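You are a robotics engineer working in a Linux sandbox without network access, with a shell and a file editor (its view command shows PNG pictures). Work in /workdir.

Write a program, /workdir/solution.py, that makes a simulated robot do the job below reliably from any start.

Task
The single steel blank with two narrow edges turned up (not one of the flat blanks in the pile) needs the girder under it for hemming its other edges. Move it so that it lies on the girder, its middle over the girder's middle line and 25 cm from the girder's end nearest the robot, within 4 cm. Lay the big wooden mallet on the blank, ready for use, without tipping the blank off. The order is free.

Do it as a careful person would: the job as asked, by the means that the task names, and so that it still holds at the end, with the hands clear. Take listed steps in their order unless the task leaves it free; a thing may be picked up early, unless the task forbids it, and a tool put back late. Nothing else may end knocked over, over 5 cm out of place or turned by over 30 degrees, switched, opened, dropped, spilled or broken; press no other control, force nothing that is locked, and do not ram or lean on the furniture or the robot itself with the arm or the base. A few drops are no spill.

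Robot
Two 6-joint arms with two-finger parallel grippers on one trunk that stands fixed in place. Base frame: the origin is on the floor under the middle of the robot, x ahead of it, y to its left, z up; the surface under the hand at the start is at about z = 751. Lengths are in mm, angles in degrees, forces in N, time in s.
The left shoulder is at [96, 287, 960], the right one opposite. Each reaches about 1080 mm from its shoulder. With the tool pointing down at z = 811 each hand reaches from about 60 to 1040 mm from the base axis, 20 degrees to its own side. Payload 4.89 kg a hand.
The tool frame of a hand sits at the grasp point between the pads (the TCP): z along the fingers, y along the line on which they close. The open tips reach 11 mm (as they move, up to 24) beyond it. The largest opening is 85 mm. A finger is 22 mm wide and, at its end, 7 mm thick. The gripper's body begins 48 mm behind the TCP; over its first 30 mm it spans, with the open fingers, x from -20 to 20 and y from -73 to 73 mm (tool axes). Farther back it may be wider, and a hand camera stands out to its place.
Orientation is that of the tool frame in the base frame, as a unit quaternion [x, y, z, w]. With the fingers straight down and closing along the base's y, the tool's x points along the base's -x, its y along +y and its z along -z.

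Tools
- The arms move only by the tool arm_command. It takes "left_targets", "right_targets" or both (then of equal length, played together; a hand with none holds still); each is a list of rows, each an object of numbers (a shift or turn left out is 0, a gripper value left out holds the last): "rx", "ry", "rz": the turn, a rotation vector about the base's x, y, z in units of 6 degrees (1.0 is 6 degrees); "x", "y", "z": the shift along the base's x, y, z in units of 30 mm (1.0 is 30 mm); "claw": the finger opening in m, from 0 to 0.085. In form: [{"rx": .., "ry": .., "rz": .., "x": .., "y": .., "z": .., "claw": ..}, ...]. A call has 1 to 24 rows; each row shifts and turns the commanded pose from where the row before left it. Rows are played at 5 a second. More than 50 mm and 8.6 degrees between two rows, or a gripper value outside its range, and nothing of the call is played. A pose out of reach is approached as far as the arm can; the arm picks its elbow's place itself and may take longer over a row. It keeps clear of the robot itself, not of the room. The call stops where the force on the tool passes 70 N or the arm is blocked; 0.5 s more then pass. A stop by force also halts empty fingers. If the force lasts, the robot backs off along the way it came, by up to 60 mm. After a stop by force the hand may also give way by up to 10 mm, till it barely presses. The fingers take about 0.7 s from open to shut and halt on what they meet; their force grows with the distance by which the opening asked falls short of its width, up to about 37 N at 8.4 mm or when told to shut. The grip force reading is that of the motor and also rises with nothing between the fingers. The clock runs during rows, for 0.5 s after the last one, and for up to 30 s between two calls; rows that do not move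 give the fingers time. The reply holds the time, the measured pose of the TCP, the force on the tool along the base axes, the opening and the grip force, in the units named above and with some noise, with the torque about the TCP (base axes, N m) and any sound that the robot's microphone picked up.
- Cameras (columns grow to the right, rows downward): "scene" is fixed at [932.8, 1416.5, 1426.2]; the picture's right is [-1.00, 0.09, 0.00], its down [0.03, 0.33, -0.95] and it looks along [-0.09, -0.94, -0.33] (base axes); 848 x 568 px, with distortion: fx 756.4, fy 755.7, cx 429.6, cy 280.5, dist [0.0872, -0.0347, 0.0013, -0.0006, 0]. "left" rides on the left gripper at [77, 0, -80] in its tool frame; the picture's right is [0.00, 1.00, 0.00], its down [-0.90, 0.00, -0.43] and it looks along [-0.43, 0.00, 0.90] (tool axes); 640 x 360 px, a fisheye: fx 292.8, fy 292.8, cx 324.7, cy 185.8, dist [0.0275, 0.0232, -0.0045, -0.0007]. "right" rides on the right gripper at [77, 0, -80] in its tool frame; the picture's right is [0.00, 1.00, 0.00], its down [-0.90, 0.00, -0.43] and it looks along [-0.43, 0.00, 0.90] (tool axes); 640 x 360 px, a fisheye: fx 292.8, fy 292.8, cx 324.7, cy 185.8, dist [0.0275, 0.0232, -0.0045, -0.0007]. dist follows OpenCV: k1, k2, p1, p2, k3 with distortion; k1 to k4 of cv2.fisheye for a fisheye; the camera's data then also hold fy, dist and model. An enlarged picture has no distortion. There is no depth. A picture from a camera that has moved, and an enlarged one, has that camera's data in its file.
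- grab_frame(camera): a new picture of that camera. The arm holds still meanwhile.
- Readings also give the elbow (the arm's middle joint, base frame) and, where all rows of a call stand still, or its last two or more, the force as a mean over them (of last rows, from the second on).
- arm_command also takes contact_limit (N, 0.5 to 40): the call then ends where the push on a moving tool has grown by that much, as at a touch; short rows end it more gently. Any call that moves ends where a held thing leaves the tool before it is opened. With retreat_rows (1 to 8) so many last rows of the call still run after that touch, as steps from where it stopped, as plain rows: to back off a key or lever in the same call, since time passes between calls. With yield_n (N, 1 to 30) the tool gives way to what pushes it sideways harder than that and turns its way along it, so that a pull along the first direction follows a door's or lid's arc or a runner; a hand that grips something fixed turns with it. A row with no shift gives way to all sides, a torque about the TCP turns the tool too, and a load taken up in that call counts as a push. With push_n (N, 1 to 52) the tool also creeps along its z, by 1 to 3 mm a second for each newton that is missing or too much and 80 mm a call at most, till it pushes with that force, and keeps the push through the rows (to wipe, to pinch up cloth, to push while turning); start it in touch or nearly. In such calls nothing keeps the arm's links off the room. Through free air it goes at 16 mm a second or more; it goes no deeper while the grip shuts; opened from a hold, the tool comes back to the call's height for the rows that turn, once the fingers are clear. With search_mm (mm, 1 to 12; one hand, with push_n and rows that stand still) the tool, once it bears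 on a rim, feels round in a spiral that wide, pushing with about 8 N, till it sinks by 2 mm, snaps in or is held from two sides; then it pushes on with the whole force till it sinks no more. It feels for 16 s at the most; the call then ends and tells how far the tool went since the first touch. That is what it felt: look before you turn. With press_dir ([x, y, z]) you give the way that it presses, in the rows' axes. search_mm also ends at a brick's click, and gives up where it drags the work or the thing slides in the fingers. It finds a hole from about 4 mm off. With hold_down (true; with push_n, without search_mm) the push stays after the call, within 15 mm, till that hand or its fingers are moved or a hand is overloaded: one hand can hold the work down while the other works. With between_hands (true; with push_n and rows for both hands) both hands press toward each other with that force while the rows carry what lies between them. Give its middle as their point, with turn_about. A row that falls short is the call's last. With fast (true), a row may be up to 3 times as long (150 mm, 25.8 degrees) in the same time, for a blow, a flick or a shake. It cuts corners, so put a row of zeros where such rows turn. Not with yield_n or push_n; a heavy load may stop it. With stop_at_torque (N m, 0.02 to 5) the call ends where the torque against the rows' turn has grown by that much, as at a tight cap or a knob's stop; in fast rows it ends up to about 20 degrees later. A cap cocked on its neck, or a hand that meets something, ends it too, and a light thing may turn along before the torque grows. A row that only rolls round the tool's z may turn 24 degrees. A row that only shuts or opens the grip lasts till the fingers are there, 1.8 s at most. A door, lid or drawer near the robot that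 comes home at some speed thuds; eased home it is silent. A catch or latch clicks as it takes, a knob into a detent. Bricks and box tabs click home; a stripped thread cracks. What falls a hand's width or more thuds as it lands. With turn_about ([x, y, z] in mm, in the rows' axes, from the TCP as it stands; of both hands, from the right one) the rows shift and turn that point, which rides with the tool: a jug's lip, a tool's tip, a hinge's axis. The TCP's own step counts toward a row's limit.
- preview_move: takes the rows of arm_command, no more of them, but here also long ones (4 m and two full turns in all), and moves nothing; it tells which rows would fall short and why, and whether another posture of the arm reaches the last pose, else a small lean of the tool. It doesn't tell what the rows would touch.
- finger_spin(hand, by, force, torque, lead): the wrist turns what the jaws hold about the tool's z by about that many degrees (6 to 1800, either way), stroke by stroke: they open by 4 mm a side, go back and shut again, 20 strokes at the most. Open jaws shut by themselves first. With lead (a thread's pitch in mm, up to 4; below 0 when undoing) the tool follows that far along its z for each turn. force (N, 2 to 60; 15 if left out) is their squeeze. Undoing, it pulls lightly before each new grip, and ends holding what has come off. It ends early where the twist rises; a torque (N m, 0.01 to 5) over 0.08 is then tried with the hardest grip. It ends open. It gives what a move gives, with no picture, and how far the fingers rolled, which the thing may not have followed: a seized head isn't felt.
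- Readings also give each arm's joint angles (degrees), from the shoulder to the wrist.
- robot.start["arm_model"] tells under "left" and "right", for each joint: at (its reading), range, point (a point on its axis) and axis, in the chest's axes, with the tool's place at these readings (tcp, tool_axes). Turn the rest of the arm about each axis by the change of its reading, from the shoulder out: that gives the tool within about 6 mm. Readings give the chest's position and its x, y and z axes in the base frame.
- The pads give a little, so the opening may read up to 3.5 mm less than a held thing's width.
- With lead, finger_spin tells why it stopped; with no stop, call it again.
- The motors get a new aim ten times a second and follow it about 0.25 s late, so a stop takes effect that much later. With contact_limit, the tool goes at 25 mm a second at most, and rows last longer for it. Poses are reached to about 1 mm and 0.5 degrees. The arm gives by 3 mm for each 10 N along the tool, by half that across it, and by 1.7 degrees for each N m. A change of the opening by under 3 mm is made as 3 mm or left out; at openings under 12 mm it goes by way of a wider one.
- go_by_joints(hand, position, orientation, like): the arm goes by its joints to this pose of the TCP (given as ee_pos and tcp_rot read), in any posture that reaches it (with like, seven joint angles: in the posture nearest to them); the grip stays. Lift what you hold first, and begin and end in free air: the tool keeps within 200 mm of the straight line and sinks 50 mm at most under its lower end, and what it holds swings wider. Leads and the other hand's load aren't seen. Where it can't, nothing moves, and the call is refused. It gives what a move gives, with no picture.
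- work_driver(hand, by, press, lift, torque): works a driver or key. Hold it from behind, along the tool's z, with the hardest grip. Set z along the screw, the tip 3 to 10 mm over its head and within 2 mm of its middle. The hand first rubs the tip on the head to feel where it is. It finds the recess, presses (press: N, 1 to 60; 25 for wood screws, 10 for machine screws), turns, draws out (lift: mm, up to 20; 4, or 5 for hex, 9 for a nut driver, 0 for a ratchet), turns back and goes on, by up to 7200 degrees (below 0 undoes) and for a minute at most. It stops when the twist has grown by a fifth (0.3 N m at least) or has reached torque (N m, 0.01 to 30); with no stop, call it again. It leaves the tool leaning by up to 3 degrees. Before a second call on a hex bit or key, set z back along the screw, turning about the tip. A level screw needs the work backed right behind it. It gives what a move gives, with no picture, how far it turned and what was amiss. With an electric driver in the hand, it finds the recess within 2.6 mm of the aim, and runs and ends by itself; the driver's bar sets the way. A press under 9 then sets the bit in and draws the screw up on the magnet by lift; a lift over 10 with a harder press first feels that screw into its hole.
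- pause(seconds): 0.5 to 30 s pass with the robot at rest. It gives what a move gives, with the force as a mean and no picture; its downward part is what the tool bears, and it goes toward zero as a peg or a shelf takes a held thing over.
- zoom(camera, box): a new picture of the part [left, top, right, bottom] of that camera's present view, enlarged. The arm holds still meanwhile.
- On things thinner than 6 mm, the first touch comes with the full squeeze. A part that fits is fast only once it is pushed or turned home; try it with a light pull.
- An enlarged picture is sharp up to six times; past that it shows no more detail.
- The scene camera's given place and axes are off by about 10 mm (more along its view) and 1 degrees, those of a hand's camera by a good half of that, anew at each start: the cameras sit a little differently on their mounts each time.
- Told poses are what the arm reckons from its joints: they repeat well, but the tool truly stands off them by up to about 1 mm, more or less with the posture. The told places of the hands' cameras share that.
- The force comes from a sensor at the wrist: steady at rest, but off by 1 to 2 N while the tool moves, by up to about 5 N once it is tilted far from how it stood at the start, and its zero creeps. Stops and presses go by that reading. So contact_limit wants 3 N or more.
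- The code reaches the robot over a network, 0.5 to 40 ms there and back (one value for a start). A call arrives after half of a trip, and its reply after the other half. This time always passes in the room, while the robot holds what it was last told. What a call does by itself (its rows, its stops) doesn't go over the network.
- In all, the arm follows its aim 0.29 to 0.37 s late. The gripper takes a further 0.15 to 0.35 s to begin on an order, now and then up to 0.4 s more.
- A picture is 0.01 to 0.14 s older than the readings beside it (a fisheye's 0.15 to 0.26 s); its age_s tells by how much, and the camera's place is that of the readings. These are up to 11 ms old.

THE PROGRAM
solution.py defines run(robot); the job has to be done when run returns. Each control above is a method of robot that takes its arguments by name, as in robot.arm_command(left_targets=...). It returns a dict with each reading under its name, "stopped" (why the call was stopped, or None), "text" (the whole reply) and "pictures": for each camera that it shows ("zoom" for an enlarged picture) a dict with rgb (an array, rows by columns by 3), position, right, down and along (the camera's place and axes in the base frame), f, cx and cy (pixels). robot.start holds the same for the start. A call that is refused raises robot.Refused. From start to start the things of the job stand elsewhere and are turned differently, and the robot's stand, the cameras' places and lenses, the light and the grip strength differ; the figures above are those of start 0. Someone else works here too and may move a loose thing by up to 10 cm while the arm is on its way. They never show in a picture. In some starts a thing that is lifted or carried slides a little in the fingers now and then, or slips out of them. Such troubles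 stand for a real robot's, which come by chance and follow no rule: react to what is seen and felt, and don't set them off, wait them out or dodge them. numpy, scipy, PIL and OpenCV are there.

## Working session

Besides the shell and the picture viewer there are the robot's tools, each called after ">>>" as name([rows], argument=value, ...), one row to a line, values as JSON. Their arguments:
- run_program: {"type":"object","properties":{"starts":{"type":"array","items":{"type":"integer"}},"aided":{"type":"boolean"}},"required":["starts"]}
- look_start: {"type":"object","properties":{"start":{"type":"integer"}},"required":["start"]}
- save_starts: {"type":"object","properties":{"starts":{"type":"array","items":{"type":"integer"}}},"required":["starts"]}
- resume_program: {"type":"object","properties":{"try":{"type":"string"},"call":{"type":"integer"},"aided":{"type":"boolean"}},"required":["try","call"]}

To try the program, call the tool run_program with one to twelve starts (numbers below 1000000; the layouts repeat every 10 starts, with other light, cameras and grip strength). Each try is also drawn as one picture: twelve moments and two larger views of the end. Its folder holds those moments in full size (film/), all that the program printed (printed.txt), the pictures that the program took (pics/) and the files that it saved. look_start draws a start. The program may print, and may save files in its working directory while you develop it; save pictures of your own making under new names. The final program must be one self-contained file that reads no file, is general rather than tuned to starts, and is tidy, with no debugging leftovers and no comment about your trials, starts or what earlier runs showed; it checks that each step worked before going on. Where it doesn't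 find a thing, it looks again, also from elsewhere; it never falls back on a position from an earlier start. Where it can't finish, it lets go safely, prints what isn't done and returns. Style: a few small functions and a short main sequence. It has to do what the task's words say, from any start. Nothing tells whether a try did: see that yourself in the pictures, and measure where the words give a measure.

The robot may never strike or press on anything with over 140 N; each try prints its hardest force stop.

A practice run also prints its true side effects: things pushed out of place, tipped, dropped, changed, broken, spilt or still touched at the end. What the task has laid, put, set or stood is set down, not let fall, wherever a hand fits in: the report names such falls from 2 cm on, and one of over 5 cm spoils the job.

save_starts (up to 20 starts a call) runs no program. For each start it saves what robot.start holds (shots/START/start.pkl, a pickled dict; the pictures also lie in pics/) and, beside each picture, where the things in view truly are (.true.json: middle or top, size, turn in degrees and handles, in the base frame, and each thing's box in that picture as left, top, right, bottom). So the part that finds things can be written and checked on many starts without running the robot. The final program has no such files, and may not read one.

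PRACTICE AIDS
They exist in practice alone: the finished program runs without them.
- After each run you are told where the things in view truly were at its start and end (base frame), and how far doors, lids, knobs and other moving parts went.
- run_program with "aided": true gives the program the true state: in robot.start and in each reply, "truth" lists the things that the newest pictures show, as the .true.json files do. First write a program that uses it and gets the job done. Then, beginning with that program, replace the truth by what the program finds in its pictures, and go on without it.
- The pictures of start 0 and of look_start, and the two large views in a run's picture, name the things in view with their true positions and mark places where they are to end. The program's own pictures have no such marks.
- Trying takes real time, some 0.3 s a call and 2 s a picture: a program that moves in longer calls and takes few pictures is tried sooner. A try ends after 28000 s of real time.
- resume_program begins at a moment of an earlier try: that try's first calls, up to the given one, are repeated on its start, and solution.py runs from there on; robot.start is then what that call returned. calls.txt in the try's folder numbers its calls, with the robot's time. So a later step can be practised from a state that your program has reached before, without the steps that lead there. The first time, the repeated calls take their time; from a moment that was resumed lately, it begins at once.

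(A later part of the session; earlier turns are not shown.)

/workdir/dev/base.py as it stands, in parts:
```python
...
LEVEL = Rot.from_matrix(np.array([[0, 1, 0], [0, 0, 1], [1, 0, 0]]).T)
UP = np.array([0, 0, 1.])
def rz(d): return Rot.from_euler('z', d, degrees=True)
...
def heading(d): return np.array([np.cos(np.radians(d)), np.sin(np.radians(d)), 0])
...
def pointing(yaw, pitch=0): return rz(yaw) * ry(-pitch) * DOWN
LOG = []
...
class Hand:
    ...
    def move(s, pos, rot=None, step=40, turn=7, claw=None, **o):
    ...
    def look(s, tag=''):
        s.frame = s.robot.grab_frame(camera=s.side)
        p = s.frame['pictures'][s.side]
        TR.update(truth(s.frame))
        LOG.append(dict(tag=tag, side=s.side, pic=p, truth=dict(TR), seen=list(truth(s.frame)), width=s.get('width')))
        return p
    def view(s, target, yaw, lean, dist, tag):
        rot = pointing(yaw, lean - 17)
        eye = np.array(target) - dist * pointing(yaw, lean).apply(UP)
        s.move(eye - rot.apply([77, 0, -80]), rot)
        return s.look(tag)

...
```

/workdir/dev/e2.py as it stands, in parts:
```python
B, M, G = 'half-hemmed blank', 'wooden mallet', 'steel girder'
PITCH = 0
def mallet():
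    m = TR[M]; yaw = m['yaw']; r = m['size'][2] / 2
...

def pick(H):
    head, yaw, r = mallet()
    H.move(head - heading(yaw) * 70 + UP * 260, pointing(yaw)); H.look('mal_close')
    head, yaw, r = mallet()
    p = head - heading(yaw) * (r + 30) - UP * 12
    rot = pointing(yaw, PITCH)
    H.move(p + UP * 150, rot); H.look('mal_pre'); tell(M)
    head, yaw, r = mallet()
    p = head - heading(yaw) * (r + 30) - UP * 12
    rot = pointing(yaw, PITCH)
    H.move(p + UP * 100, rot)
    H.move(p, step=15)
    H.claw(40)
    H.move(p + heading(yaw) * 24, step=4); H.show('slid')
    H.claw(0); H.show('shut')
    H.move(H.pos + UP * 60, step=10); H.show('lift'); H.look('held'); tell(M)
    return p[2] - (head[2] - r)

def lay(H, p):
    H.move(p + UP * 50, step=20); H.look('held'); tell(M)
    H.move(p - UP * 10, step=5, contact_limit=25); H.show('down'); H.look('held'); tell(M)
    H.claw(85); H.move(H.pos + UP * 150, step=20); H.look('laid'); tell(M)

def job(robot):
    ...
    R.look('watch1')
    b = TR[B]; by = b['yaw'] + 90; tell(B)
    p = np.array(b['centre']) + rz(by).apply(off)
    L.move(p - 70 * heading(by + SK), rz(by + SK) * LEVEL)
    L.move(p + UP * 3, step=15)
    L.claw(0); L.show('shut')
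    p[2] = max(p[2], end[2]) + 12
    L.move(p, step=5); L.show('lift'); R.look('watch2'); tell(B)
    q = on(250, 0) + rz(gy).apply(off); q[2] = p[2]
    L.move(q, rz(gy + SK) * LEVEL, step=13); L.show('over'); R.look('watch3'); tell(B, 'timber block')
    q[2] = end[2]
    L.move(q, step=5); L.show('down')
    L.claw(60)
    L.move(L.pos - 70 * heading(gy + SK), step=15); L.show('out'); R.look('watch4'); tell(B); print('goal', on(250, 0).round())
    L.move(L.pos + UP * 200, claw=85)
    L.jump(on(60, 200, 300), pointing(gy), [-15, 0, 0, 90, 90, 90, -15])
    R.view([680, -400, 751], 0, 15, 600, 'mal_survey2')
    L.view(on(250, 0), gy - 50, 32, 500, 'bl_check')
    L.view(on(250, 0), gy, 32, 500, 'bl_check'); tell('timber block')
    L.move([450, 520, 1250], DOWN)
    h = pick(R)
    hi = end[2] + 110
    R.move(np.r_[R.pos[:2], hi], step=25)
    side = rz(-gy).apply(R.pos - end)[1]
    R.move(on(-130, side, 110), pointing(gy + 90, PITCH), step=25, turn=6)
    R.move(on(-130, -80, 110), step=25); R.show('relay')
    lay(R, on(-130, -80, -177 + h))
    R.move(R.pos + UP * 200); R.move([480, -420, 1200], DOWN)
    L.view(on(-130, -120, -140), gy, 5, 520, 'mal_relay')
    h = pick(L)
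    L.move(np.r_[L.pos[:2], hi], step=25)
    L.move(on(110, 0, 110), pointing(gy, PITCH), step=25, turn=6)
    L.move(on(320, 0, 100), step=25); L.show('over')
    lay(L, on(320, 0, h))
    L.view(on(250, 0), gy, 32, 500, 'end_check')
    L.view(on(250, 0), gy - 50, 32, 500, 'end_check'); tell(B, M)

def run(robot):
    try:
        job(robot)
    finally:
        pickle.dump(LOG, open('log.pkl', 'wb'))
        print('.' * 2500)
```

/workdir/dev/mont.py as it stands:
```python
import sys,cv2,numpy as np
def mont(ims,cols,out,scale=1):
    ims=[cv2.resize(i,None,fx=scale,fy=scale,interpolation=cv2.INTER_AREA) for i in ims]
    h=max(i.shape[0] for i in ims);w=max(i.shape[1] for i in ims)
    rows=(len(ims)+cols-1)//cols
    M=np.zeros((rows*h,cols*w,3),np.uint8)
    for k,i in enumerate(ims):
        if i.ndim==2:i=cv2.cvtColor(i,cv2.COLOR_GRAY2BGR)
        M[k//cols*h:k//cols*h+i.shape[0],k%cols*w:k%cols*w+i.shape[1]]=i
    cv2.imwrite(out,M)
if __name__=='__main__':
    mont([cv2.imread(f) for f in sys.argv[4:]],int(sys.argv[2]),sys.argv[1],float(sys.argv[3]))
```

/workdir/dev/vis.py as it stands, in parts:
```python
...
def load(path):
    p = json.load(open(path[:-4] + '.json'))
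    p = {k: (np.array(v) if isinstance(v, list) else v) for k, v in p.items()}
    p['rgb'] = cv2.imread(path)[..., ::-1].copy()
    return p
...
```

```bash
cd /workdir; grep -v "^\.\.\." runs/005_start9/printed.txt | cut -c1-170 | sed 's/  */ /g' | sed 's/ q .*//' ; grep -h "TXT\|SHORT\|timber" runs/005_start3/printed.txt | cut -c1-200; ls runs/005_start3
```

```text
 half-hemmed blank [988.0, 210.0, 942.0] -90.0 0 [942.0, 943.0] [277.0, 338.0, 1.0]
pre t 26.3 pos [726.2 336.3 941.8] F [-0.9 0.2 -3. ] T [-0.07 -0.36 0.04] w 85.3 0.1
 half-hemmed blank [988.0, 210.0, 942.0] -90.0 0 [942.0, 943.0] [277.0, 338.0, 1.0]
shut t 31.3 pos [794.3 317.5 944.6] F [-1.4 0.2 -2.9] T [ 0.06 -0.28 0.03] w 1.2 67.0
lift t 32.4 pos [794.2 318. 953.7] F [-0.9 -0.4 -7.3] T [ 0.17 -0.09 0.07] w 1.2 65.9
 half-hemmed blank [987.0, 211.0, 947.0] -90.0 2 [939.0, 954.0] [277.0, 338.0, 1.0]
over t 39.8 pos [567.3 98.3 954.3] F [ -0.9 -0.1 -11.9] T [ 0.82 1.38 -0.03] w 1.7 67.0
 half-hemmed blank [770.0, -9.0, 952.0] -88.0 1 [949.0, 955.0] [277.0, 338.0, 1.0]
 timber block [1003.0, 220.0, 846.0] -89.0 0 [751.0, 942.0] [128.0, 225.0, 191.0]
down t 41.7 pos [567.5 98.2 929.6] F [-1.8 0.1 -6.2] T [0.83 0.13 0.15] w 1.2 65.9
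out t 46.6 pos [500. 119.6 928.1] F [-1. -0.1 -3. ] T [-0.1 -0.37 0.09] w 60.0 0.1
 half-hemmed blank [770.0, -9.0, 932.0] -88.0 3 [923.0, 942.0] [277.0, 338.0, 1.0]
goal [757. -16. 928.]
 timber block [1003.0, 220.0, 846.0] -89.0 0 [751.0, 942.0] [128.0, 225.0, 191.0]
 wooden mallet [629.0, -546.0, 783.0] 44.0 5 [724.0, 842.0] [348.0, 140.0, 86.0]
slid t 74.1 pos [ 677.7 -499. 781.6] F [-5.8 -4.4 2.3] T [ 0.19 -0.24 -0.01] w 40.3 0.3
shut t 76.2 pos [ 678.6 -498. 782.3] F [ 0.1 -5.6 1.1] T [ 0.08 0.08 -0.06] w 25.2 70.6
lift t 78.2 pos [ 678.7 -497.8 841.4] F [ 0.5 0.1 -18.1] T [-0.29 0.38 0. ] w 25.2 69.1
 wooden mallet [633.0, -542.0, 863.0] 44.0 16 [774.0, 952.0] [348.0, 140.0, 86.0]
relay t 88.0 pos [ 375.2 -82.8 1037.9] F [ 0.5 -1.2 -17.5] T [-0.28 0.09 0.01] w 25.2 70.2
 wooden mallet [374.0, -147.0, 853.0] 88.0 17 [762.0, 944.0] [348.0, 140.0, 86.0]
TXT ["stopped in row 9 (right hand): the force on the tool changed by as much as was asked; the commanded pose now lies on the row's line, as far along as the tool got"]
down t 93.3 pos [375.5 -82.1 807.6] F [ 1.1 1.6 -15.9] T [-0.35 0.17 -0.06] w 25.2 70.4
 wooden mallet [373.0, -146.0, 826.0] 88.0 15 [739.0, 914.0] [348.0, 140.0, 86.0]
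 wooden mallet [373.0, -150.0, 783.0] 88.0 5 [724.0, 842.0] [348.0, 140.0, 86.0]
 wooden mallet [373.0, -150.0, 783.0] 88.0 5 [724.0, 842.0] [348.0, 140.0, 86.0]
slid t 119.2 pos [375.5 -81.9 781.7] F [-1.3 -7.1 1.6] T [ 0.26 -0.07 0.01] w 40.0 0.7
shut t 121.9 pos [375.6 -80.5 781.6] F [ 1.3 -4.3 -0.1] T [0.14 0.5 0. ] w 25.2 72.5
lift t 123.9 pos [374.9 -79.7 841.2] F [ -0.4 0. -18.6] T [-0.43 -0.03 -0.02] w 25.2 73.0
 wooden mallet [372.0, -144.0, 863.0] 88.0 15 [776.0, 951.0] [348.0, 140.0, 86.0]
SHORT [ 827. -18. 1028.] [ 808.3 -16.7 1027.8] 834.1033094720705
over t 132.6 pos [ 808.3 -16.7 1027.8] F [ -0.5 -0.3 -18.5] T [0.09 0.41 0.01] w 25.2 72.6
SHORT [ 827. -18. 1009.] [ 813. -16.5 1022.6] 825.3262445202445
 wooden mallet [748.0, -14.0, 1044.0] -2.0 15 [959.0, 1130.0] [348.0, 140.0, 86.0]
TXT ["stopped in row 15 (left hand): the force on the tool changed by as much as was asked; the commanded pose now lies on the row's line, as far along as the tool got"]
down t 138.1 pos [827. -19. 964.] F [ 0.8 -1.7 -10.6] T [ 0.19 0.08 -0.14] w 25.2 72.8
 wooden mallet [760.0, -16.0, 965.0] -2.0 6 [903.0, 1027.0] [348.0, 140.0, 86.0]
SHORT [ 826. -19. 1115.] [ 823.7 -17.4 1000.4] 859.262027438634
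 wooden mallet [759.0, -16.0, 965.0] -2.0 6 [902.0, 1028.0] [348.0, 140.0, 86.0]
 half-hemmed blank [770.0, -9.0, 932.0] -88.0 3 [923.0, 942.0] [277.0, 338.0, 1.0]
 wooden mallet [759.0, -16.0, 965.0] -2.0 6 [902.0, 1028.0] [348.0, 140.0, 86.0]
     timber block [1073.0, 482.0, 826.0] -88.0 0 [740.0, 912.0] [112.0, 214.0, 172.0]
     timber block [1073.0, 482.0, 826.0] -88.0 0 [740.0, 912.0] [112.0, 214.0, 172.0]
TXT ["stopped in row 13 (right hand): the force on the tool changed by as much as was asked; the commanded pose now lies on the row's line, as far along as the tool got"]
SHORT [901. 241. 935.] [902.  241.1 947.3] 780.2650341019961
SHORT [ 902.  241. 1097.] [ 901.6  241.  1047.1] 838.8336458149176
calls.txt
film
film.png
log.pkl
pics
printed.txt
solution.py
```

View /workdir/runs/005_start9/film.png

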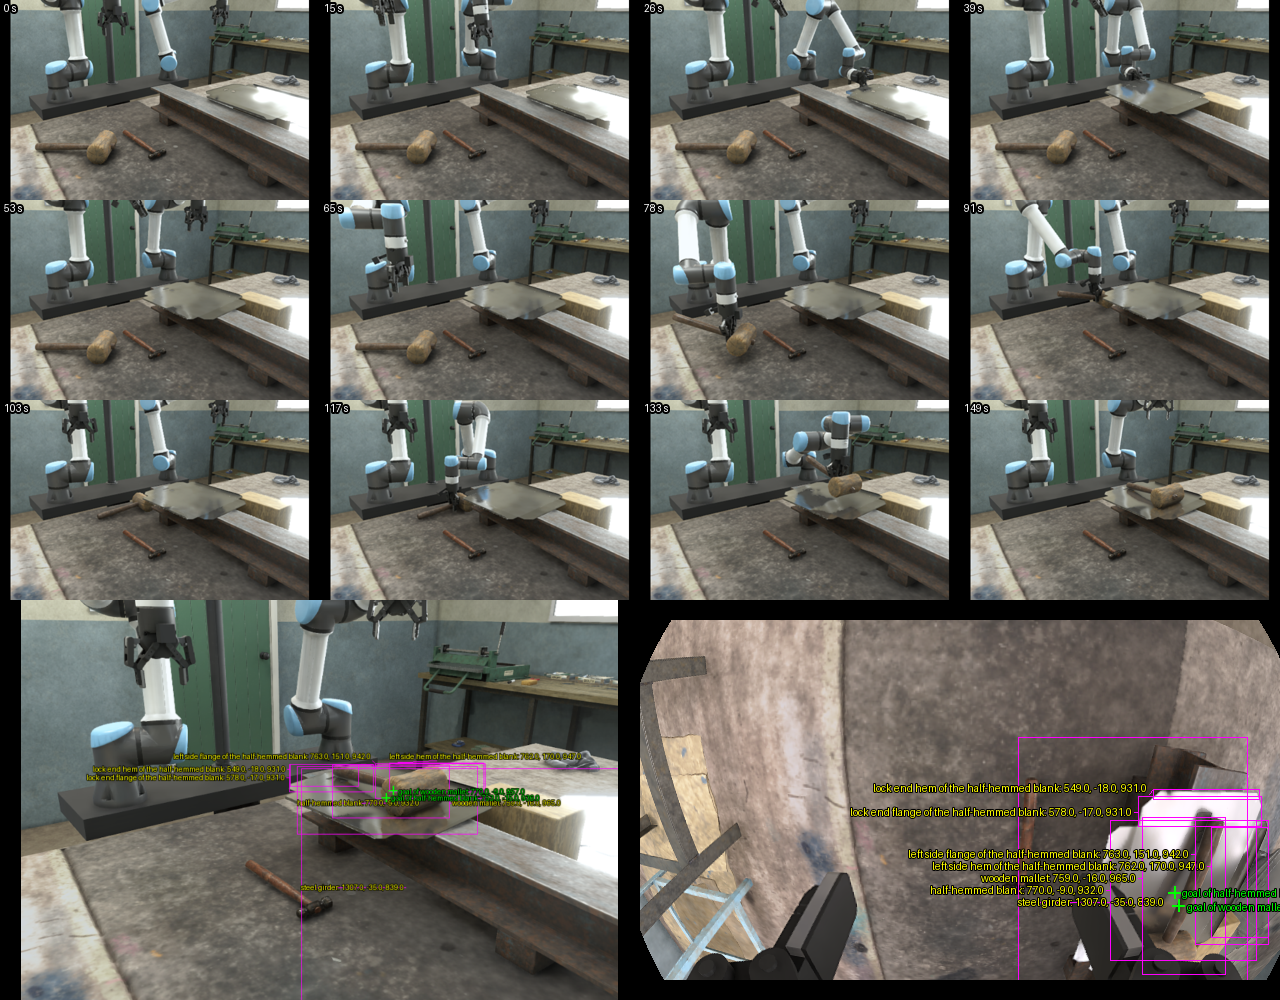

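```bash
cd /workdir; python3 - <<'E'
s=open('dev/e2.py').read()
s=s.replace("PITCH = 0\n","").replace("def pick(H):","def pick(H, PITCH):").replace("pick(R)","pick(R, 0)").replace("pick(L)","pick(L, 20)")
s=s.replace("pointing(gy + 90, PITCH)","pointing(gy + 90, 0)").replace("pointing(gy, PITCH)","pointing(gy, 20)")
s=s.replace("q = on(250, 0) + rz(gy).apply(off)","q = on(250, -10) + rz(gy - 8).apply(off)").replace("rz(gy + SK) * LEVEL","rz(gy - 8 + SK) * LEVEL").replace("heading(gy + SK)","heading(gy - 8 + SK)")
s=s.replace("H.move(p - UP * 10, step=5, contact_limit=25)","H.move(p - UP * 0, step=5, contact_limit=40)").replace("on(320,","on(330,")
s=s.replace("""def run(robot):
    try:
        job(robot)
    finally:
        pickle.dump(LOG, open('log.pkl', 'wb'))
        print('.' * 2500)""","""def run(robot):
    import contextlib
    with open('log.txt', 'w') as f, contextlib.redirect_stdout(f):
        try:
            job(robot)
        finally:
            pickle.dump(LOG, open('log.pkl', 'wb'))""")
s=s.replace("H.move(head - heading(yaw) * 70 + UP * 260, pointing(yaw)); H.look('mal_close')","H.view(head - heading(yaw) * 110, -30, 15, 420, 'mal_close'); H.view(head - heading(yaw) * 110, 60, 15, 420, 'mal_close')")
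open('dev/e2.py','w').write(s)
E
cat dev/base.py dev/e2.py > solution.py
```

```text
(no output)
```

>>> run_program(starts=[10,1,2,4,5,6,7,8,19,13], aided=true)

```text
start 10: the program ran to its end; ended at 153 s after 95 calls; force stops 0; side effects: none; picture: runs/006_start10/film.png
truly, at the start (base frame, mm): half-hemmed blank middle [982.0, 394.0, 932.0], turned -84.0 degrees; steel girder middle [1313.0, 243.0, 840.0], turned -88.0 degrees; wooden mallet middle [533.0, -301.0, 783.0], turned 1.0 degrees; lock end hem of the half-hemmed blank middle [763.0, 372.0, 932.0], turned to -0.0 degrees (shut 0.0, open 90.0); lock end flange of the half-hemmed blank middle [792.0, 375.0, 932.0], turned to -0.0 degrees (shut 0.0, open 90.0)
truly, at the end (base frame, mm): half-hemmed blank middle [764.0, 213.0, 929.0], turned -97.0 degrees; steel girder middle [1313.0, 243.0, 840.0], turned -88.0 degrees; wooden mallet middle [769.0, 225.0, 962.0], turned 2.0 degrees; left side hem of the half-hemmed blank middle [785.0, 392.0, 933.0], turned to 138.0 degrees (shut 0.0, open 90.0); left side flange of the half-hemmed blank middle [783.0, 373.0, 929.0], turned to -0.0 degrees (shut 0.0, open 90.0); lock end flange of the half-hemmed blank middle [573.0, 236.0, 929.0], turned to -0.1 degrees (shut 0.0, open 90.0); lock end hem of the half-hemmed blank middle [544.0, 240.0, 929.0], turned to 0.0 degrees (shut 0.0, open 90.0)
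truly, parts that move: lock end hem of the half-hemmed blank turns from 0 (shut) to 90 (open) degrees: -0 at the start, -0 to -0 on the way, 0 at the end; lock end flange of the half-hemmed blank turns from 0 (shut) to 90 (open) degrees: -0 at the start, -0.1 to -0 on the way, -0.1 at the end; right side flange of the half-hemmed blank turns from 0 (shut) to 90 (open) degrees: 0 at the start, 0 to 0 on the way, -0 at the end; right side hem of the half-hemmed blank turns from 0 (shut) to 90 (open) degrees: 62 at the start, 62 to 62 on the way, 62 at the end; left side hem of the half-hemmed blank turns from 0 (shut) to 90 (open) degrees: 138 at the start, 138 to 138 on the way, 138 at the end; left side flange of the half-hemmed blank turns from 0 (shut) to 90 (open) degrees: -0 at the start, -0 to -0 on the way, -0 at the end; lock end hem of the first blank turns from 0 (shut) to 90 (open) degrees: 0 at the start, 0 to 0 on the way, 0 at the end; lock end flange of the first blank turns from 0 (shut) to 90 (open) degrees: 0 at the start, 0 to 0 on the way, 0 at the end

start 1: the program ran to its end; ended at 151 s after 95 calls; force stops 0; side effects: none; picture: runs/006_start1/film.png
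truly, at the start (base frame, mm): half-hemmed blank middle [969.0, 251.0, 929.0], turned -85.0 degrees; steel girder middle [1298.0, 98.0, 836.0], turned -88.0 degrees; wooden mallet middle [696.0, -613.0, 778.0], turned 110.0 degrees; lock end hem of the half-hemmed blank middle [749.0, 231.0, 929.0], turned to -0.0 degrees (shut 0.0, open 90.0); lock end flange of the half-hemmed blank middle [778.0, 234.0, 929.0], turned to -0.0 degrees (shut 0.0, open 90.0); left side flange of the half-hemmed blank middle [954.0, 412.0, 932.0], turned to -0.0 degrees (shut 0.0, open 90.0); left side hem of the half-hemmed blank middle [952.0, 431.0, 937.0], turned to 138.0 degrees (shut 0.0, open 90.0)
truly, at the end (base frame, mm): half-hemmed blank middle [748.0, 68.0, 925.0], turned -96.0 degrees; steel girder middle [1298.0, 98.0, 836.0], turned -88.0 degrees; wooden mallet middle [757.0, 79.0, 956.0], turned 2.0 degrees; left side hem of the half-hemmed blank middle [766.0, 247.0, 929.0], turned to 138.0 degrees (shut 0.0, open 90.0); left side flange of the half-hemmed blank middle [764.0, 229.0, 925.0], turned to -0.0 degrees (shut 0.0, open 90.0); lock end flange of the half-hemmed blank middle [557.0, 88.0, 925.0], turned to -0.1 degrees (shut 0.0, open 90.0); lock end hem of the half-hemmed blank middle [528.0, 90.0, 925.0], turned to 0.0 degrees (shut 0.0, open 90.0)
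truly, parts that move: lock end hem of the half-hemmed blank turns from 0 (shut) to 90 (open) degrees: -0 at the start, -0 to -0 on the way, 0 at the end; lock end flange of the half-hemmed blank turns from 0 (shut) to 90 (open) degrees: -0 at the start, -0.1 to -0 on the way, -0.1 at the end; left side flange of the half-hemmed blank turns from 0 (shut) to 90 (open) degrees: -0 at the start, -0 to -0 on the way, -0 at the end; left side hem of the half-hemmed blank turns from 0 (shut) to 90 (open) degrees: 138 at the start, 138 to 138 on the way, 138 at the end; right side flange of the half-hemmed blank turns from 0 (shut) to 90 (open) degrees: 0 at the start, 0 to 0 on the way, -0 at the end; right side hem of the half-hemmed blank turns from 0 (shut) to 90 (open) degrees: 62 at the start, 62 to 62 on the way, 62 at the end; lock end hem of the first blank turns from 0 (shut) to 90 (open) degrees: 0 at the start, 0 to 0 on the way, 0 at the end; lock end flange of the first blank turns from 0 (shut) to 90 (open) degrees: 0 at the start, 0 to 0 on the way, 0 at the end

start 2: the program ran to its end; ended at 157 s after 96 calls; force stops 0; side effects: none; picture: runs/006_start2/film.png
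truly, at the start (base frame, mm): half-hemmed blank middle [1042.0, 397.0, 932.0], turned -81.0 degrees; steel girder middle [1381.0, 268.0, 839.0], turned -84.0 degrees; wooden mallet middle [922.0, -281.0, 783.0], turned -156.0 degrees; lock end hem of the half-hemmed blank middle [824.0, 361.0, 932.0], turned to -0.0 degrees (shut 0.0, open 90.0)
truly, at the end (base frame, mm): half-hemmed blank middle [836.0, 200.0, 928.0], turned -92.0 degrees; steel girder middle [1381.0, 268.0, 839.0], turned -84.0 degrees; wooden mallet middle [849.0, 212.0, 961.0], turned 6.0 degrees; left side hem of the half-hemmed blank middle [842.0, 380.0, 932.0], turned to 138.0 degrees (shut 0.0, open 90.0); left side flange of the half-hemmed blank middle [841.0, 361.0, 928.0], turned to -0.0 degrees (shut 0.0, open 90.0); lock end flange of the half-hemmed blank middle [645.0, 206.0, 928.0], turned to -0.1 degrees (shut 0.0, open 90.0); lock end hem of the half-hemmed blank middle [615.0, 207.0, 928.0], turned to 0.0 degrees (shut 0.0, open 90.0)
truly, parts that move: lock end hem of the half-hemmed blank turns from 0 (shut) to 90 (open) degrees: -0 at the start, -0 to -0 on the way, 0 at the end; lock end flange of the half-hemmed blank turns from 0 (shut) to 90 (open) degrees: -0 at the start, -0.1 to -0 on the way, -0.1 at the end; right side flange of the half-hemmed blank turns from 0 (shut) to 90 (open) degrees: 0 at the start, 0 to 0 on the way, -0 at the end; right side hem of the half-hemmed blank turns from 0 (shut) to 90 (open) degrees: 62 at the start, 62 to 62 on the way, 62 at the end; left side hem of the half-hemmed blank turns from 0 (shut) to 90 (open) degrees: 138 at the start, 138 to 138 on the way, 138 at the end; left side flange of the half-hemmed blank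 turns from 0 (shut) to 90 (open) degrees: -0 at the start, -0 to -0 on the way, -0 at the end; lock end hem of the first blank turns from 0 (shut) to 90 (open) degrees: 0 at the start, 0 to 0 on the way, 0 at the end; lock end flange of the first blank turns from 0 (shut) to 90 (open) degrees: 0 at the start, 0 to 0 on the way, 0 at the end

start 4: the program ran to its end; ended at 161 s after 97 calls; force stops 0; side effects: none; picture: runs/006_start4/film.png
truly, at the start (base frame, mm): half-hemmed blank middle [982.0, 381.0, 926.0], turned -90.0 degrees; steel girder middle [1297.0, 200.0, 841.0], turned -93.0 degrees; wooden mallet middle [692.0, -350.0, 782.0], turned -179.0 degrees; lock end hem of the half-hemmed blank middle [761.0, 380.0, 926.0], turned to 0.0 degrees (shut 0.0, open 90.0); lock end flange of the half-hemmed blank middle [791.0, 380.0, 926.0], turned to 0.0 degrees (shut 0.0, open 90.0); ball-pein hammer middle [721.0, -49.0, 764.0], turned 0.0 degrees
truly, at the end (base frame, mm): half-hemmed blank middle [749.0, 220.0, 930.0], turned -101.0 degrees; steel girder middle [1297.0, 200.0, 841.0], turned -93.0 degrees; wooden mallet middle [756.0, 229.0, 960.0], turned -3.0 degrees; left side hem of the half-hemmed blank middle [782.0, 397.0, 934.0], turned to 138.0 degrees (shut 0.0, open 90.0); left side flange of the half-hemmed blank middle [778.0, 379.0, 930.0], turned to -0.0 degrees (shut 0.0, open 90.0); lock end flange of the half-hemmed blank middle [560.0, 255.0, 930.0], turned to -0.1 degrees (shut 0.0, open 90.0); lock end hem of the half-hemmed blank middle [531.0, 261.0, 930.0], turned to 0.0 degrees (shut 0.0, open 90.0)
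truly, parts that move: lock end hem of the half-hemmed blank turns from 0 (shut) to 90 (open) degrees: 0 at the start, 0 to 0 on the way, 0 at the end; lock end flange of the half-hemmed blank turns from 0 (shut) to 90 (open) degrees: 0 at the start, -0.1 to 0 on the way, -0.1 at the end; right side flange of the half-hemmed blank turns from 0 (shut) to 90 (open) degrees: -0 at the start, -0 to -0 on the way, -0 at the end; right side hem of the half-hemmed blank turns from 0 (shut) to 90 (open) degrees: 62 at the start, 62 to 62 on the way, 62 at the end; left side flange of the half-hemmed blank turns from 0 (shut) to 90 (open) degrees: -0 at the start, -0 to -0 on the way, -0 at the end; left side hem of the half-hemmed blank turns from 0 (shut) to 90 (open) degrees: 138 at the start, 138 to 138 on the way, 138 at the end; lock end hem of the first blank turns from 0 (shut) to 90 (open) degrees: 0 at the start, 0 to 0 on the way, 0 at the end; lock end flange of the first blank turns from 0 (shut) to 90 (open) degrees: 0 at the start, 0 to 0 on the way, 0 at the end

start 5: the program ran to its end; ended at 143 s after 95 calls; force stops 0; side effects: none; picture: runs/006_start5/film.png
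truly, at the start (base frame, mm): half-hemmed blank middle [1025.0, 419.0, 926.0], turned -80.0 degrees; steel girder middle [1365.0, 292.0, 837.0], turned -83.0 degrees; wooden mallet middle [599.0, -368.0, 780.0], turned 19.0 degrees; lock end hem of the half-hemmed blank middle [808.0, 382.0, 926.0], turned to 0.0 degrees (shut 0.0, open 90.0); lock end flange of the half-hemmed blank middle [836.0, 387.0, 926.0], turned to 0.0 degrees (shut 0.0, open 90.0)
truly, at the end (base frame, mm): half-hemmed blank middle [821.0, 217.0, 926.0], turned -91.0 degrees; steel girder middle [1365.0, 292.0, 837.0], turned -83.0 degrees; wooden mallet middle [830.0, 225.0, 958.0], turned 7.0 degrees; left side hem of the half-hemmed blank middle [824.0, 397.0, 930.0], turned to 138.0 degrees (shut 0.0, open 90.0); left side flange of the half-hemmed blank middle [824.0, 378.0, 926.0], turned to -0.0 degrees (shut 0.0, open 90.0); lock end flange of the half-hemmed blank middle [630.0, 219.0, 926.0], turned to -0.0 degrees (shut 0.0, open 90.0); lock end hem of the half-hemmed blank middle [601.0, 220.0, 926.0], turned to 0.0 degrees (shut 0.0, open 90.0)
truly, parts that move: lock end hem of the half-hemmed blank turns from 0 (shut) to 90 (open) degrees: 0 at the start, 0 to 0 on the way, 0 at the end; lock end flange of the half-hemmed blank turns from 0 (shut) to 90 (open) degrees: 0 at the start, 0 to 0 on the way, -0 at the end; right side flange of the half-hemmed blank turns from 0 (shut) to 90 (open) degrees: -0 at the start, -0 to -0 on the way, -0 at the end; right side hem of the half-hemmed blank turns from 0 (shut) to 90 (open) degrees: 62 at the start, 62 to 62 on the way, 62 at the end; left side flange of the half-hemmed blank turns from 0 (shut) to 90 (open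) degrees: -0 at the start, -0 to -0 on the way, -0 at the end; left side hem of the half-hemmed blank turns from 0 (shut) to 90 (open) degrees: 138 at the start, 138 to 138 on the way, 138 at the end; lock end hem of the first blank turns from 0 (shut) to 90 (open) degrees: 0 at the start, 0 to 0 on the way, 0 at the end; lock end flange of the first blank turns from 0 (shut) to 90 (open) degrees: 0 at the start, 0 to 0 on the way, 0 at the end

start 6: the program ran to its end; ended at 149 s after 95 calls; force stops 0; side effects: none; picture: runs/006_start6/film.png
truly, at the start (base frame, mm): half-hemmed blank middle [1045.0, 410.0, 932.0], turned -83.0 degrees; steel girder middle [1378.0, 266.0, 847.0], turned -86.0 degrees; wooden mallet middle [832.0, -399.0, 790.0], turned 160.0 degrees; lock end hem of the half-hemmed blank middle [825.0, 384.0, 932.0], turned to 0.0 degrees (shut 0.0, open 90.0); lock end flange of the half-hemmed blank middle [854.0, 387.0, 932.0], turned to 0.0 degrees (shut 0.0, open 90.0)
truly, at the end (base frame, mm): half-hemmed blank middle [830.0, 217.0, 936.0], turned -95.0 degrees; steel girder middle [1378.0, 266.0, 847.0], turned -86.0 degrees; wooden mallet middle [842.0, 228.0, 969.0], turned 4.0 degrees; left side hem of the half-hemmed blank middle [845.0, 396.0, 940.0], turned to 138.0 degrees (shut 0.0, open 90.0); left side flange of the half-hemmed blank middle [843.0, 377.0, 936.0], turned to -0.0 degrees (shut 0.0, open 90.0); lock end flange of the half-hemmed blank middle [639.0, 232.0, 936.0], turned to -0.1 degrees (shut 0.0, open 90.0); lock end hem of the half-hemmed blank middle [610.0, 235.0, 936.0], turned to 0.0 degrees (shut 0.0, open 90.0)
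truly, parts that move: lock end hem of the half-hemmed blank turns from 0 (shut) to 90 (open) degrees: 0 at the start, 0 to 0 on the way, 0 at the end; lock end flange of the half-hemmed blank turns from 0 (shut) to 90 (open) degrees: 0 at the start, -0.1 to 0 on the way, -0.1 at the end; right side flange of the half-hemmed blank turns from 0 (shut) to 90 (open) degrees: -0 at the start, -0 to -0 on the way, -0 at the end; right side hem of the half-hemmed blank turns from 0 (shut) to 90 (open) degrees: 62 at the start, 62 to 62 on the way, 62 at the end; left side flange of the half-hemmed blank turns from 0 (shut) to 90 (open) degrees: -0 at the start, -0 to -0 on the way, -0 at the end; left side hem of the half-hemmed blank turns from 0 (shut) to 90 (open) degrees: 138 at the start, 138 to 138 on the way, 138 at the end; lock end hem of the first blank turns from 0 (shut) to 90 (open) degrees: 0 at the start, 0 to 0 on the way, 0 at the end; lock end flange of the first blank turns from 0 (shut) to 90 (open) degrees: 0 at the start, 0 to 0 on the way, 0 at the end

start 7: the program ran to its end; ended at 165 s after 98 calls; force stops 0; side effects: none; picture: runs/006_start7/film.png
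truly, at the start (base frame, mm): half-hemmed blank middle [962.0, 116.0, 924.0], turned -85.0 degrees; steel girder middle [1290.0, -39.0, 837.0], turned -88.0 degrees; wooden mallet middle [743.0, -546.0, 781.0], turned 161.0 degrees
truly, at the end (base frame, mm): half-hemmed blank middle [745.0, -68.0, 926.0], turned -95.0 degrees; steel girder middle [1290.0, -39.0, 837.0], turned -88.0 degrees; wooden mallet middle [748.0, -59.0, 959.0], turned 2.0 degrees; left side hem of the half-hemmed blank middle [760.0, 111.0, 930.0], turned to 138.0 degrees (shut 0.0, open 90.0); left side flange of the half-hemmed blank middle [758.0, 92.0, 926.0], turned to -0.0 degrees (shut 0.0, open 90.0); lock end flange of the half-hemmed blank middle [554.0, -52.0, 926.0], turned to -0.1 degrees (shut 0.0, open 90.0); lock end hem of the half-hemmed blank middle [525.0, -50.0, 926.0], turned to 0.0 degrees (shut 0.0, open 90.0); right side hem of the half-hemmed blank middle [729.0, -255.0, 932.0], turned to 62.0 degrees (shut 0.0, open 90.0); right side flange of the half-hemmed blank middle [731.0, -229.0, 926.0], turned to -0.0 degrees (shut 0.0, open 90.0)
truly, parts that move: lock end hem of the half-hemmed blank turns from 0 (shut) to 90 (open) degrees: 0 at the start, 0 to 0 on the way, 0 at the end; lock end flange of the half-hemmed blank turns from 0 (shut) to 90 (open) degrees: 0 at the start, -0.1 to 0 on the way, -0.1 at the end; right side flange of the half-hemmed blank turns from 0 (shut) to 90 (open) degrees: -0 at the start, -0 to -0 on the way, -0 at the end; right side hem of the half-hemmed blank turns from 0 (shut) to 90 (open) degrees: 62 at the start, 62 to 62 on the way, 62 at the end; left side flange of the half-hemmed blank turns from 0 (shut)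 to 90 (open) degrees: -0 at the start, -0 to -0 on the way, -0 at the end; left side hem of the half-hemmed blank turns from 0 (shut) to 90 (open) degrees: 138 at the start, 138 to 138 on the way, 138 at the end; lock end hem of the first blank turns from 0 (shut) to 90 (open) degrees: 0 at the start, 0 to 0 on the way, 0 at the end; lock end flange of the first blank turns from 0 (shut) to 90 (open) degrees: 0 at the start, 0 to 0 on the way, 0 at the end

start 8: the program ran to its end; ended at 156 s after 95 calls; force stops 0; side effects: none; picture: runs/006_start8/film.png
truly, at the start (base frame, mm): half-hemmed blank middle [1024.0, 309.0, 928.0], turned -81.0 degrees; steel girder middle [1363.0, 179.0, 840.0], turned -84.0 degrees; wooden mallet middle [816.0, -375.0, 784.0], turned 171.0 degrees; lock end hem of the half-hemmed blank middle [806.0, 273.0, 928.0], turned to 0.0 degrees (shut 0.0, open 90.0); lock end flange of the half-hemmed blank middle [835.0, 277.0, 928.0], turned to 0.0 degrees (shut 0.0, open 90.0)
truly, at the end (base frame, mm): half-hemmed blank middle [818.0, 113.0, 929.0], turned -91.0 degrees; steel girder middle [1363.0, 179.0, 840.0], turned -84.0 degrees; wooden mallet middle [826.0, 125.0, 962.0], turned 6.0 degrees; left side hem of the half-hemmed blank middle [822.0, 293.0, 933.0], turned to 138.0 degrees (shut 0.0, open 90.0); left side flange of the half-hemmed blank middle [821.0, 274.0, 929.0], turned to -0.0 degrees (shut 0.0, open 90.0); lock end flange of the half-hemmed blank middle [626.0, 117.0, 929.0], turned to -0.1 degrees (shut 0.0, open 90.0); lock end hem of the half-hemmed blank middle [597.0, 117.0, 929.0], turned to 0.0 degrees (shut 0.0, open 90.0)
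truly, parts that move: lock end hem of the half-hemmed blank turns from 0 (shut) to 90 (open) degrees: 0 at the start, 0 to 0 on the way, 0 at the end; lock end flange of the half-hemmed blank turns from 0 (shut) to 90 (open) degrees: 0 at the start, -0.1 to 0 on the way, -0.1 at the end; right side flange of the half-hemmed blank turns from 0 (shut) to 90 (open) degrees: -0 at the start, -0 to -0 on the way, -0 at the end; right side hem of the half-hemmed blank turns from 0 (shut) to 90 (open) degrees: 62 at the start, 62 to 62 on the way, 62 at the end; left side flange of the half-hemmed blank turns from 0 (shut) to 90 (open) degrees: -0 at the start, -0 to -0 on the way, -0 at the end; left side hem of the half-hemmed blank turns from 0 (shut) to 90 (open) degrees: 138 at the start, 138 to 138 on the way, 138 at the end; lock end hem of the first blank turns from 0 (shut) to 90 (open) degrees: 0 at the start, 0 to 0 on the way, 0 at the end; lock end flange of the first blank turns from 0 (shut) to 90 (open) degrees: 0 at the start, 0 to 0 on the way, 0 at the end

start 19: the program ran to its end; ended at 150 s after 95 calls; force stops 0; side effects: none; picture: runs/006_start19/film.png
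truly, at the start (base frame, mm): half-hemmed blank middle [988.0, 210.0, 942.0], turned -90.0 degrees; steel girder middle [1307.0, -35.0, 839.0], turned -92.0 degrees; wooden mallet middle [629.0, -546.0, 783.0], turned 44.0 degrees; lock end hem of the half-hemmed blank middle [767.0, 209.0, 942.0], turned to -0.0 degrees (shut 0.0, open 90.0); lock end flange of the half-hemmed blank middle [796.0, 209.0, 942.0], turned to -0.0 degrees (shut 0.0, open 90.0)
truly, at the end (base frame, mm): half-hemmed blank middle [759.0, -26.0, 928.0], turned -100.0 degrees; steel girder middle [1307.0, -35.0, 839.0], turned -92.0 degrees; wooden mallet middle [773.0, -17.0, 961.0], turned -2.0 degrees; left side hem of the half-hemmed blank middle [789.0, 152.0, 932.0], turned to 138.0 degrees (shut 0.0, open 90.0); left side flange of the half-hemmed blank middle [786.0, 133.0, 928.0], turned to -0.0 degrees (shut 0.0, open 90.0); lock end flange of the half-hemmed blank middle [570.0, 6.0, 928.0], turned to -0.1 degrees (shut 0.0, open 90.0); lock end hem of the half-hemmed blank middle [541.0, 11.0, 928.0], turned to 0.0 degrees (shut 0.0, open 90.0); right side hem of the half-hemmed blank middle [727.0, -210.0, 934.0], turned to 62.0 degrees (shut 0.0, open 90.0); right side flange of the half-hemmed blank middle [732.0, -185.0, 928.0], turned to -0.0 degrees (shut 0.0, open 90.0)
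truly, parts that move: lock end hem of the half-hemmed blank turns from 0 (shut) to 90 (open) degrees: -0 at the start, -0 to -0 on the way, 0 at the end; lock end flange of the half-hemmed blank turns from 0 (shut) to 90 (open) degrees: -0 at the start, -0.1 to -0 on the way, -0.1 at the end; right side hem of the half-hemmed blank turns from 0 (shut) to 90 (open) degrees: 62 at the start, 62 to 62 on the way, 62 at the end; right side flange of the half-hemmed blank turns from 0 (shut) to 90 (open) degrees: -0 at the start, -0 to -0 on the way, -0 at the end; left side flange of the half-hemmed blank turns from 0 (shut) to 90 (open) degrees: -0 at the start, -0 to -0 on the way, -0 at the end; left side hem of the half-hemmed blank turns from 0 (shut) to 90 (open) degrees: 138 at the start, 138 to 138 on the way, 138 at the end; lock end hem of the first blank turns from 0 (shut) to 90 (open) degrees: 0 at the start, 0 to 0 on the way, 0 at the end; lock end flange of the first blank turns from 0 (shut) to 90 (open) degrees: 0 at the start, 0 to 0 on the way, 0 at the end

start 13: the program ran to its end; ended at 145 s after 95 calls; force stops 0; side effects: none; picture: runs/006_start13/film.png
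truly, at the start (base frame, mm): half-hemmed blank middle [1062.0, 406.0, 916.0], turned -88.0 degrees; steel girder middle [1381.0, 233.0, 829.0], turned -91.0 degrees; wooden mallet middle [616.0, -394.0, 771.0], turned 44.0 degrees
truly, at the end (base frame, mm): half-hemmed blank middle [858.0, 274.0, 918.0], turned -86.0 degrees; steel girder middle [1381.0, 233.0, 829.0], turned -91.0 degrees; wooden mallet middle [837.0, 242.0, 949.0], turned -1.0 degrees; lock end flange of the half-hemmed blank middle [667.0, 261.0, 918.0], turned to -0.0 degrees (shut 0.0, open 90.0); left side hem of the half-hemmed blank middle [845.0, 454.0, 922.0], turned to 138.0 degrees (shut 0.0, open 90.0); left side flange of the half-hemmed blank middle [847.0, 435.0, 918.0], turned to -0.0 degrees (shut 0.0, open 90.0); lock end hem of the half-hemmed blank middle [638.0, 258.0, 918.0], turned to 0.0 degrees (shut 0.0, open 90.0)
truly, parts that move: lock end hem of the half-hemmed blank turns from 0 (shut) to 90 (open) degrees: 0 at the start, 0 to 0 on the way, 0 at the end; lock end flange of the half-hemmed blank turns from 0 (shut) to 90 (open) degrees: 0 at the start, 0 to 0 on the way, -0 at the end; right side flange of the half-hemmed blank turns from 0 (shut) to 90 (open) degrees: -0 at the start, -0 to -0 on the way, -0 at the end; right side hem of the half-hemmed blank turns from 0 (shut) to 90 (open) degrees: 62 at the start, 62 to 62 on the way, 62 at the end; left side flange of the half-hemmed blank turns from 0 (shut) to 90 (open) degrees: -0 at the start, -0 to -0 on the way, -0 at the end; left side hem of the half-hemmed blank turns from 0 (shut) to 90 (open) degrees: 138 at the start, 138 to 138 on the way, 138 at the end; lock end hem of the first blank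 turns from 0 (shut) to 90 (open) degrees: 0 at the start, 0 to 0 on the way, 0 at the end; lock end flange of the first blank turns from 0 (shut) to 90 (open) degrees: 0 at the start, 0 to 0 on the way, 0 at the end
```

```bash
cd /workdir; for s in 10 1 2 4 5 6 7 8 19 13; do echo "== $s"; f=runs/006_start$s/log.txt; grep "TXT\|SHORT\|STOP" $f | cut -c1-130; grep timber $f | tail -1; grep "^lift\|^down" $f | sed 's/  */ /g; s/ t .* F / /; s/ T .* w / /; s/ q .*//' | tr '\n' ';'; echo; grep mallet $f | awk '{printf "%s ", $7}'; echo; done; head -14 runs/006_start13/log.txt | sed 's/  */ /g; s/ q .*//'
```

```text
== 10
     timber block [987.0, 470.0, 841.0] -85.0 0 [751.0, 932.0] [116.0, 230.0, 181.0]
lift [ 0.9 4.8 -12.7] 1.2 61.1;down [ 1.2 4.4 -12.3] 1.6 61.6;lift [ -0.4 -0.3 -17. ] 28.1 68.0;down [-0.3 -3.7 -2.1] 28.1 67.3;lift [ 0.8 1.1 -17.5] 28.4 67.7;down [ -1.5 0.5 -12.6] 28.1 67.8;
5 14 14 1 5 5 4 5 5 5 5 
== 1
     timber block [974.0, 328.0, 838.0] -85.0 0 [747.0, 929.0] [117.0, 219.0, 181.0]
lift [ 2.6 -2. -9. ] 1.2 46.5;down [ 1.7 -1.3 -9.7] 1.6 46.1;lift [ -0.2 -0.2 -13.5] 27.2 52.6;down [-1. -8.8 5.6] 27.2 52.7;lift [ 0.1 0. -12.7] 27.2 53.7;down [ 2.1 0.2 -4.9] 27.2 52.9;
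5 15 15 1 5 5 4 5 5 5 5 
== 2
SHORT [ 884. -267. 1116.] [ 858.8 -277.7 1126.7] 836.3664835664831
SHORT [ 897. -315. 1116.] [ 861.5 -281.9 1123.6] 839.2094249574322
     timber block [1042.0, 474.0, 841.0] -81.0 0 [750.0, 931.0] [124.0, 216.0, 181.0]
lift [ 1.6 0.6 -8.7] 1.2 68.7;down [ 1.5 0. -8.8] 1.6 69.1;lift [-0.8 -0.7 -6.9] 25.2 75.3;down [-0.2 -4.9 6.3] 25.2 75.9;lift [-0.6 0.3 -8.6] 25.2 75.3;down [-1.7 1. 5.3] 25.2 75.9;
5 5 11 2 5 5 5 1 3 5 5 
== 4
     timber block [995.0, 457.0, 836.0] -90.0 0 [752.0, 919.0] [114.0, 222.0, 167.0]
lift [-0.7 -0.4 -3.6] 1.2 44.1;down [-0.4 -1.3 -0.2] 1.6 45.0;lift [ 0. -0.2 -5.1] 27.6 50.5;down [ 0.4 -0.5 -1.3] 27.6 51.0;lift [ 1. -0.1 -6.7] 27.6 50.4;down [1.1 0.6 3.7] 28.1 50.0;
4 4 4 4 4 4 4 4 4 4 4 
== 5
SHORT [452.  99. 778.] [452.1  99.5 789.9] 539.0497559776394
SHORT [452. 100. 940.] [452.2 100.2 929. ] 579.1854733530797
     timber block [1025.0, 496.0, 837.0] -80.0 0 [749.0, 925.0] [116.0, 226.0, 176.0]
lift [-0.7 -3.6 -6.5] 1.1 28.2;down [-1.2 -3.8 -6.3] 1.5 28.7;lift [ 0.6 -1. -6.3] 26.4 35.1;down [-4.6 -6.4 20.8] 26.8 35.1;lift [-0.5 0.2 -6.4] 26.4 35.0;down [-0.2 -1.2 -1.5] 26.4 35.1;
5 15 20 5 5 5 5 5 5 5 5 
== 6
     timber block [1048.0, 487.0, 842.0] -83.0 0 [758.0, 926.0] [113.0, 236.0, 168.0]
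lift [ 1.1 -1. -6. ] 1.2 75.5;down [ 0.1 -0.9 -7.4] 1.7 76.3;lift [ 0.9 -0.6 -6. ] 26.1 82.4;down [ 0.6 -0.3 -3.9] 26.1 82.9;lift [ 0.3 0.3 -5.1] 26.4 82.2;down [1.9 1. 3.3] 26.7 81.5;
5 5 5 5 5 5 5 4 4 5 5 
== 7
SHORT [ 683. -525.  881.] [ 681.3 -527.6  893.1] 542.6693006971333
     timber block [968.0, 192.0, 834.0] -85.0 0 [749.0, 919.0] [124.0, 225.0, 170.0]
lift [-4.3 0.2 -7.4] 1.2 73.4;down [-6.3 2.2 -7. ] 1.6 73.1;lift [-1.1 -0.5 -6.3] 27.6 79.9;down [-7.2 -4.5 11.8] 27.6 79.8;lift [ 0.5 -0.9 -6.7] 28.4 77.9;down [-0.9 0.2 -5.4] 31.2 67.3;
5 2 12 7 5 5 5 5 5 5 5 
== 8
SHORT [ 758. -366.  883.] [ 758.6 -363.9  908.8] 610.4243282957866
     timber block [1024.0, 385.0, 839.0] -81.0 0 [751.0, 926.0] [117.0, 230.0, 175.0]
lift [ 2.3 -3. -5.8] 1.1 68.5;down [ 1.8 -2.6 -6.5] 1.5 68.6;lift [ -0.4 0.4 -10.3] 27.2 74.8;down [ 0.6 -1.2 -1.9] 27.2 75.5;lift [ -0.3 0.3 -10.7] 26.8 74.6;down [2. 1.1 9.4] 27.2 74.9;
5 4 5 5 5 5 5 6 5 5 5 
== 19
     timber block [1003.0, 220.0, 846.0] -89.0 0 [751.0, 942.0] [128.0, 225.0, 191.0]
lift [-0.6 3.2 -6.1] 1.3 67.8;down [-0.8 3. -8.5] 1.6 67.1;lift [ 0.7 1.1 -10.5] 25.3 73.3;down [ 0.1 -1.4 -4.9] 25.3 72.8;lift [-1.1 -0.2 -8.8] 25.6 72.7;down [-0.4 1.3 -7.5] 25.6 72.9;
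5 5 4 4 5 5 6 5 5 5 5 
== 13
     timber block [1073.0, 482.0, 826.0] -88.0 0 [740.0, 912.0] [112.0, 214.0, 172.0]
lift [-4. 4.4 -7.7] 1.2 15.4;down [-3.7 3.8 -6.8] 1.2 15.6;lift [ 0.1 0.2 -3.8] 28.4 22.0;down [-0.1 -2.5 2.6] 28.4 22.1;lift [ 0.4 1.1 -4.4] 28.1 21.8;down [-0.9 2.3 -1.3] 28.1 21.6;
4 15 15 2 4 4 4 5 4 4 4 
 half-hemmed blank [1062.0, 406.0, 916.0] -88.0 1 [912.0, 919.0] [277.0, 338.0, 1.0]
pre t 27.4 pos [796.3 523.3 916. ] F [-4.5 4.5 -1.7] T [-0.05 -0.33 -0.38] w 85.2 0.3
 half-hemmed blank [1062.0, 406.0, 916.0] -88.0 1 [912.0, 919.0] [277.0, 338.0, 1.0]
shut t 32.9 pos [864.5 507.2 918.9] F [-3.4 3.6 -6.8] T [ 0. -0.23 -0.37] w 1.2 15.5
lift t 34.1 pos [864.2 506.7 928.2] F [-4. 4.4 -7.7] T [ 0.13 -0.08 -0.41] w 1.2 15.4
 half-hemmed blank [1062.0, 407.0, 924.0] -88.0 1 [918.0, 930.0] [277.0, 338.0, 1.0]
over t 38.7 pos [655.4 369.3 928.8] F [-3.8 3.9 -6.9] T [0.26 0.3 0.3 ] w 2.0 16.8
 half-hemmed blank [857.0, 275.0, 924.0] -86.0 1 [918.0, 930.0] [277.0, 338.0, 1.0]
 timber block [1073.0, 482.0, 826.0] -88.0 0 [740.0, 912.0] [112.0, 214.0, 172.0]
down t 40.0 pos [657. 369.3 918. ] F [-3.7 3.8 -6.8] T [ 0.18 0.11 -0.03] w 1.2 15.6
out t 44.4 pos [592.4 397.7 917.1] F [-3.9 3.4 -2.1] T [-0.09 -0.34 -0.11] w 59.7 0.1
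 half-hemmed blank [858.0, 274.0, 918.0] -86.0 0 [917.0, 918.0] [277.0, 338.0, 1.0]
goal [831. 243. 917.]
 timber block [1073.0, 482.0, 826.0] -88.0 0 [740.0, 912.0] [112.0, 214.0, 172.0]
```

```bash
cd /workdir; sed -n 38,50p runs/006_start8/calls.txt | cut -c1-220; cat > dev/show.py <<'E'
import sys,pickle,cv2
sys.path.insert(0,'dev')
from mont import mont
L=pickle.load(open(sys.argv[1]+'/log.pkl','rb'))
ims=[]
for i,e in enumerate(L):
    if e['tag'] in('held','watch1','watch2','watch4','laid'):continue
    im=e['pic']['rgb'][...,::-1].copy(); cv2.putText(im,f"{i} {e['tag']}",(60,30),0,1,(0,255,255),2); ims.append(im)
mont(ims,4,'dev/t.png',0.75)
E
python3 dev/show.py runs/006_start6
```

```text
38 56.7 s grab_frame
39 59.0 s arm_command
40 59.0 s grab_frame
41 62.1 s arm_command
42 64.0 s arm_command
43 64.0 s grab_frame
44 67.4 s arm_command
45 67.4 s grab_frame
46 71.3 s arm_command
47 71.3 s grab_frame
48 72.4 s arm_command
49 74.9 s arm_command
50 76.9 s arm_command
```

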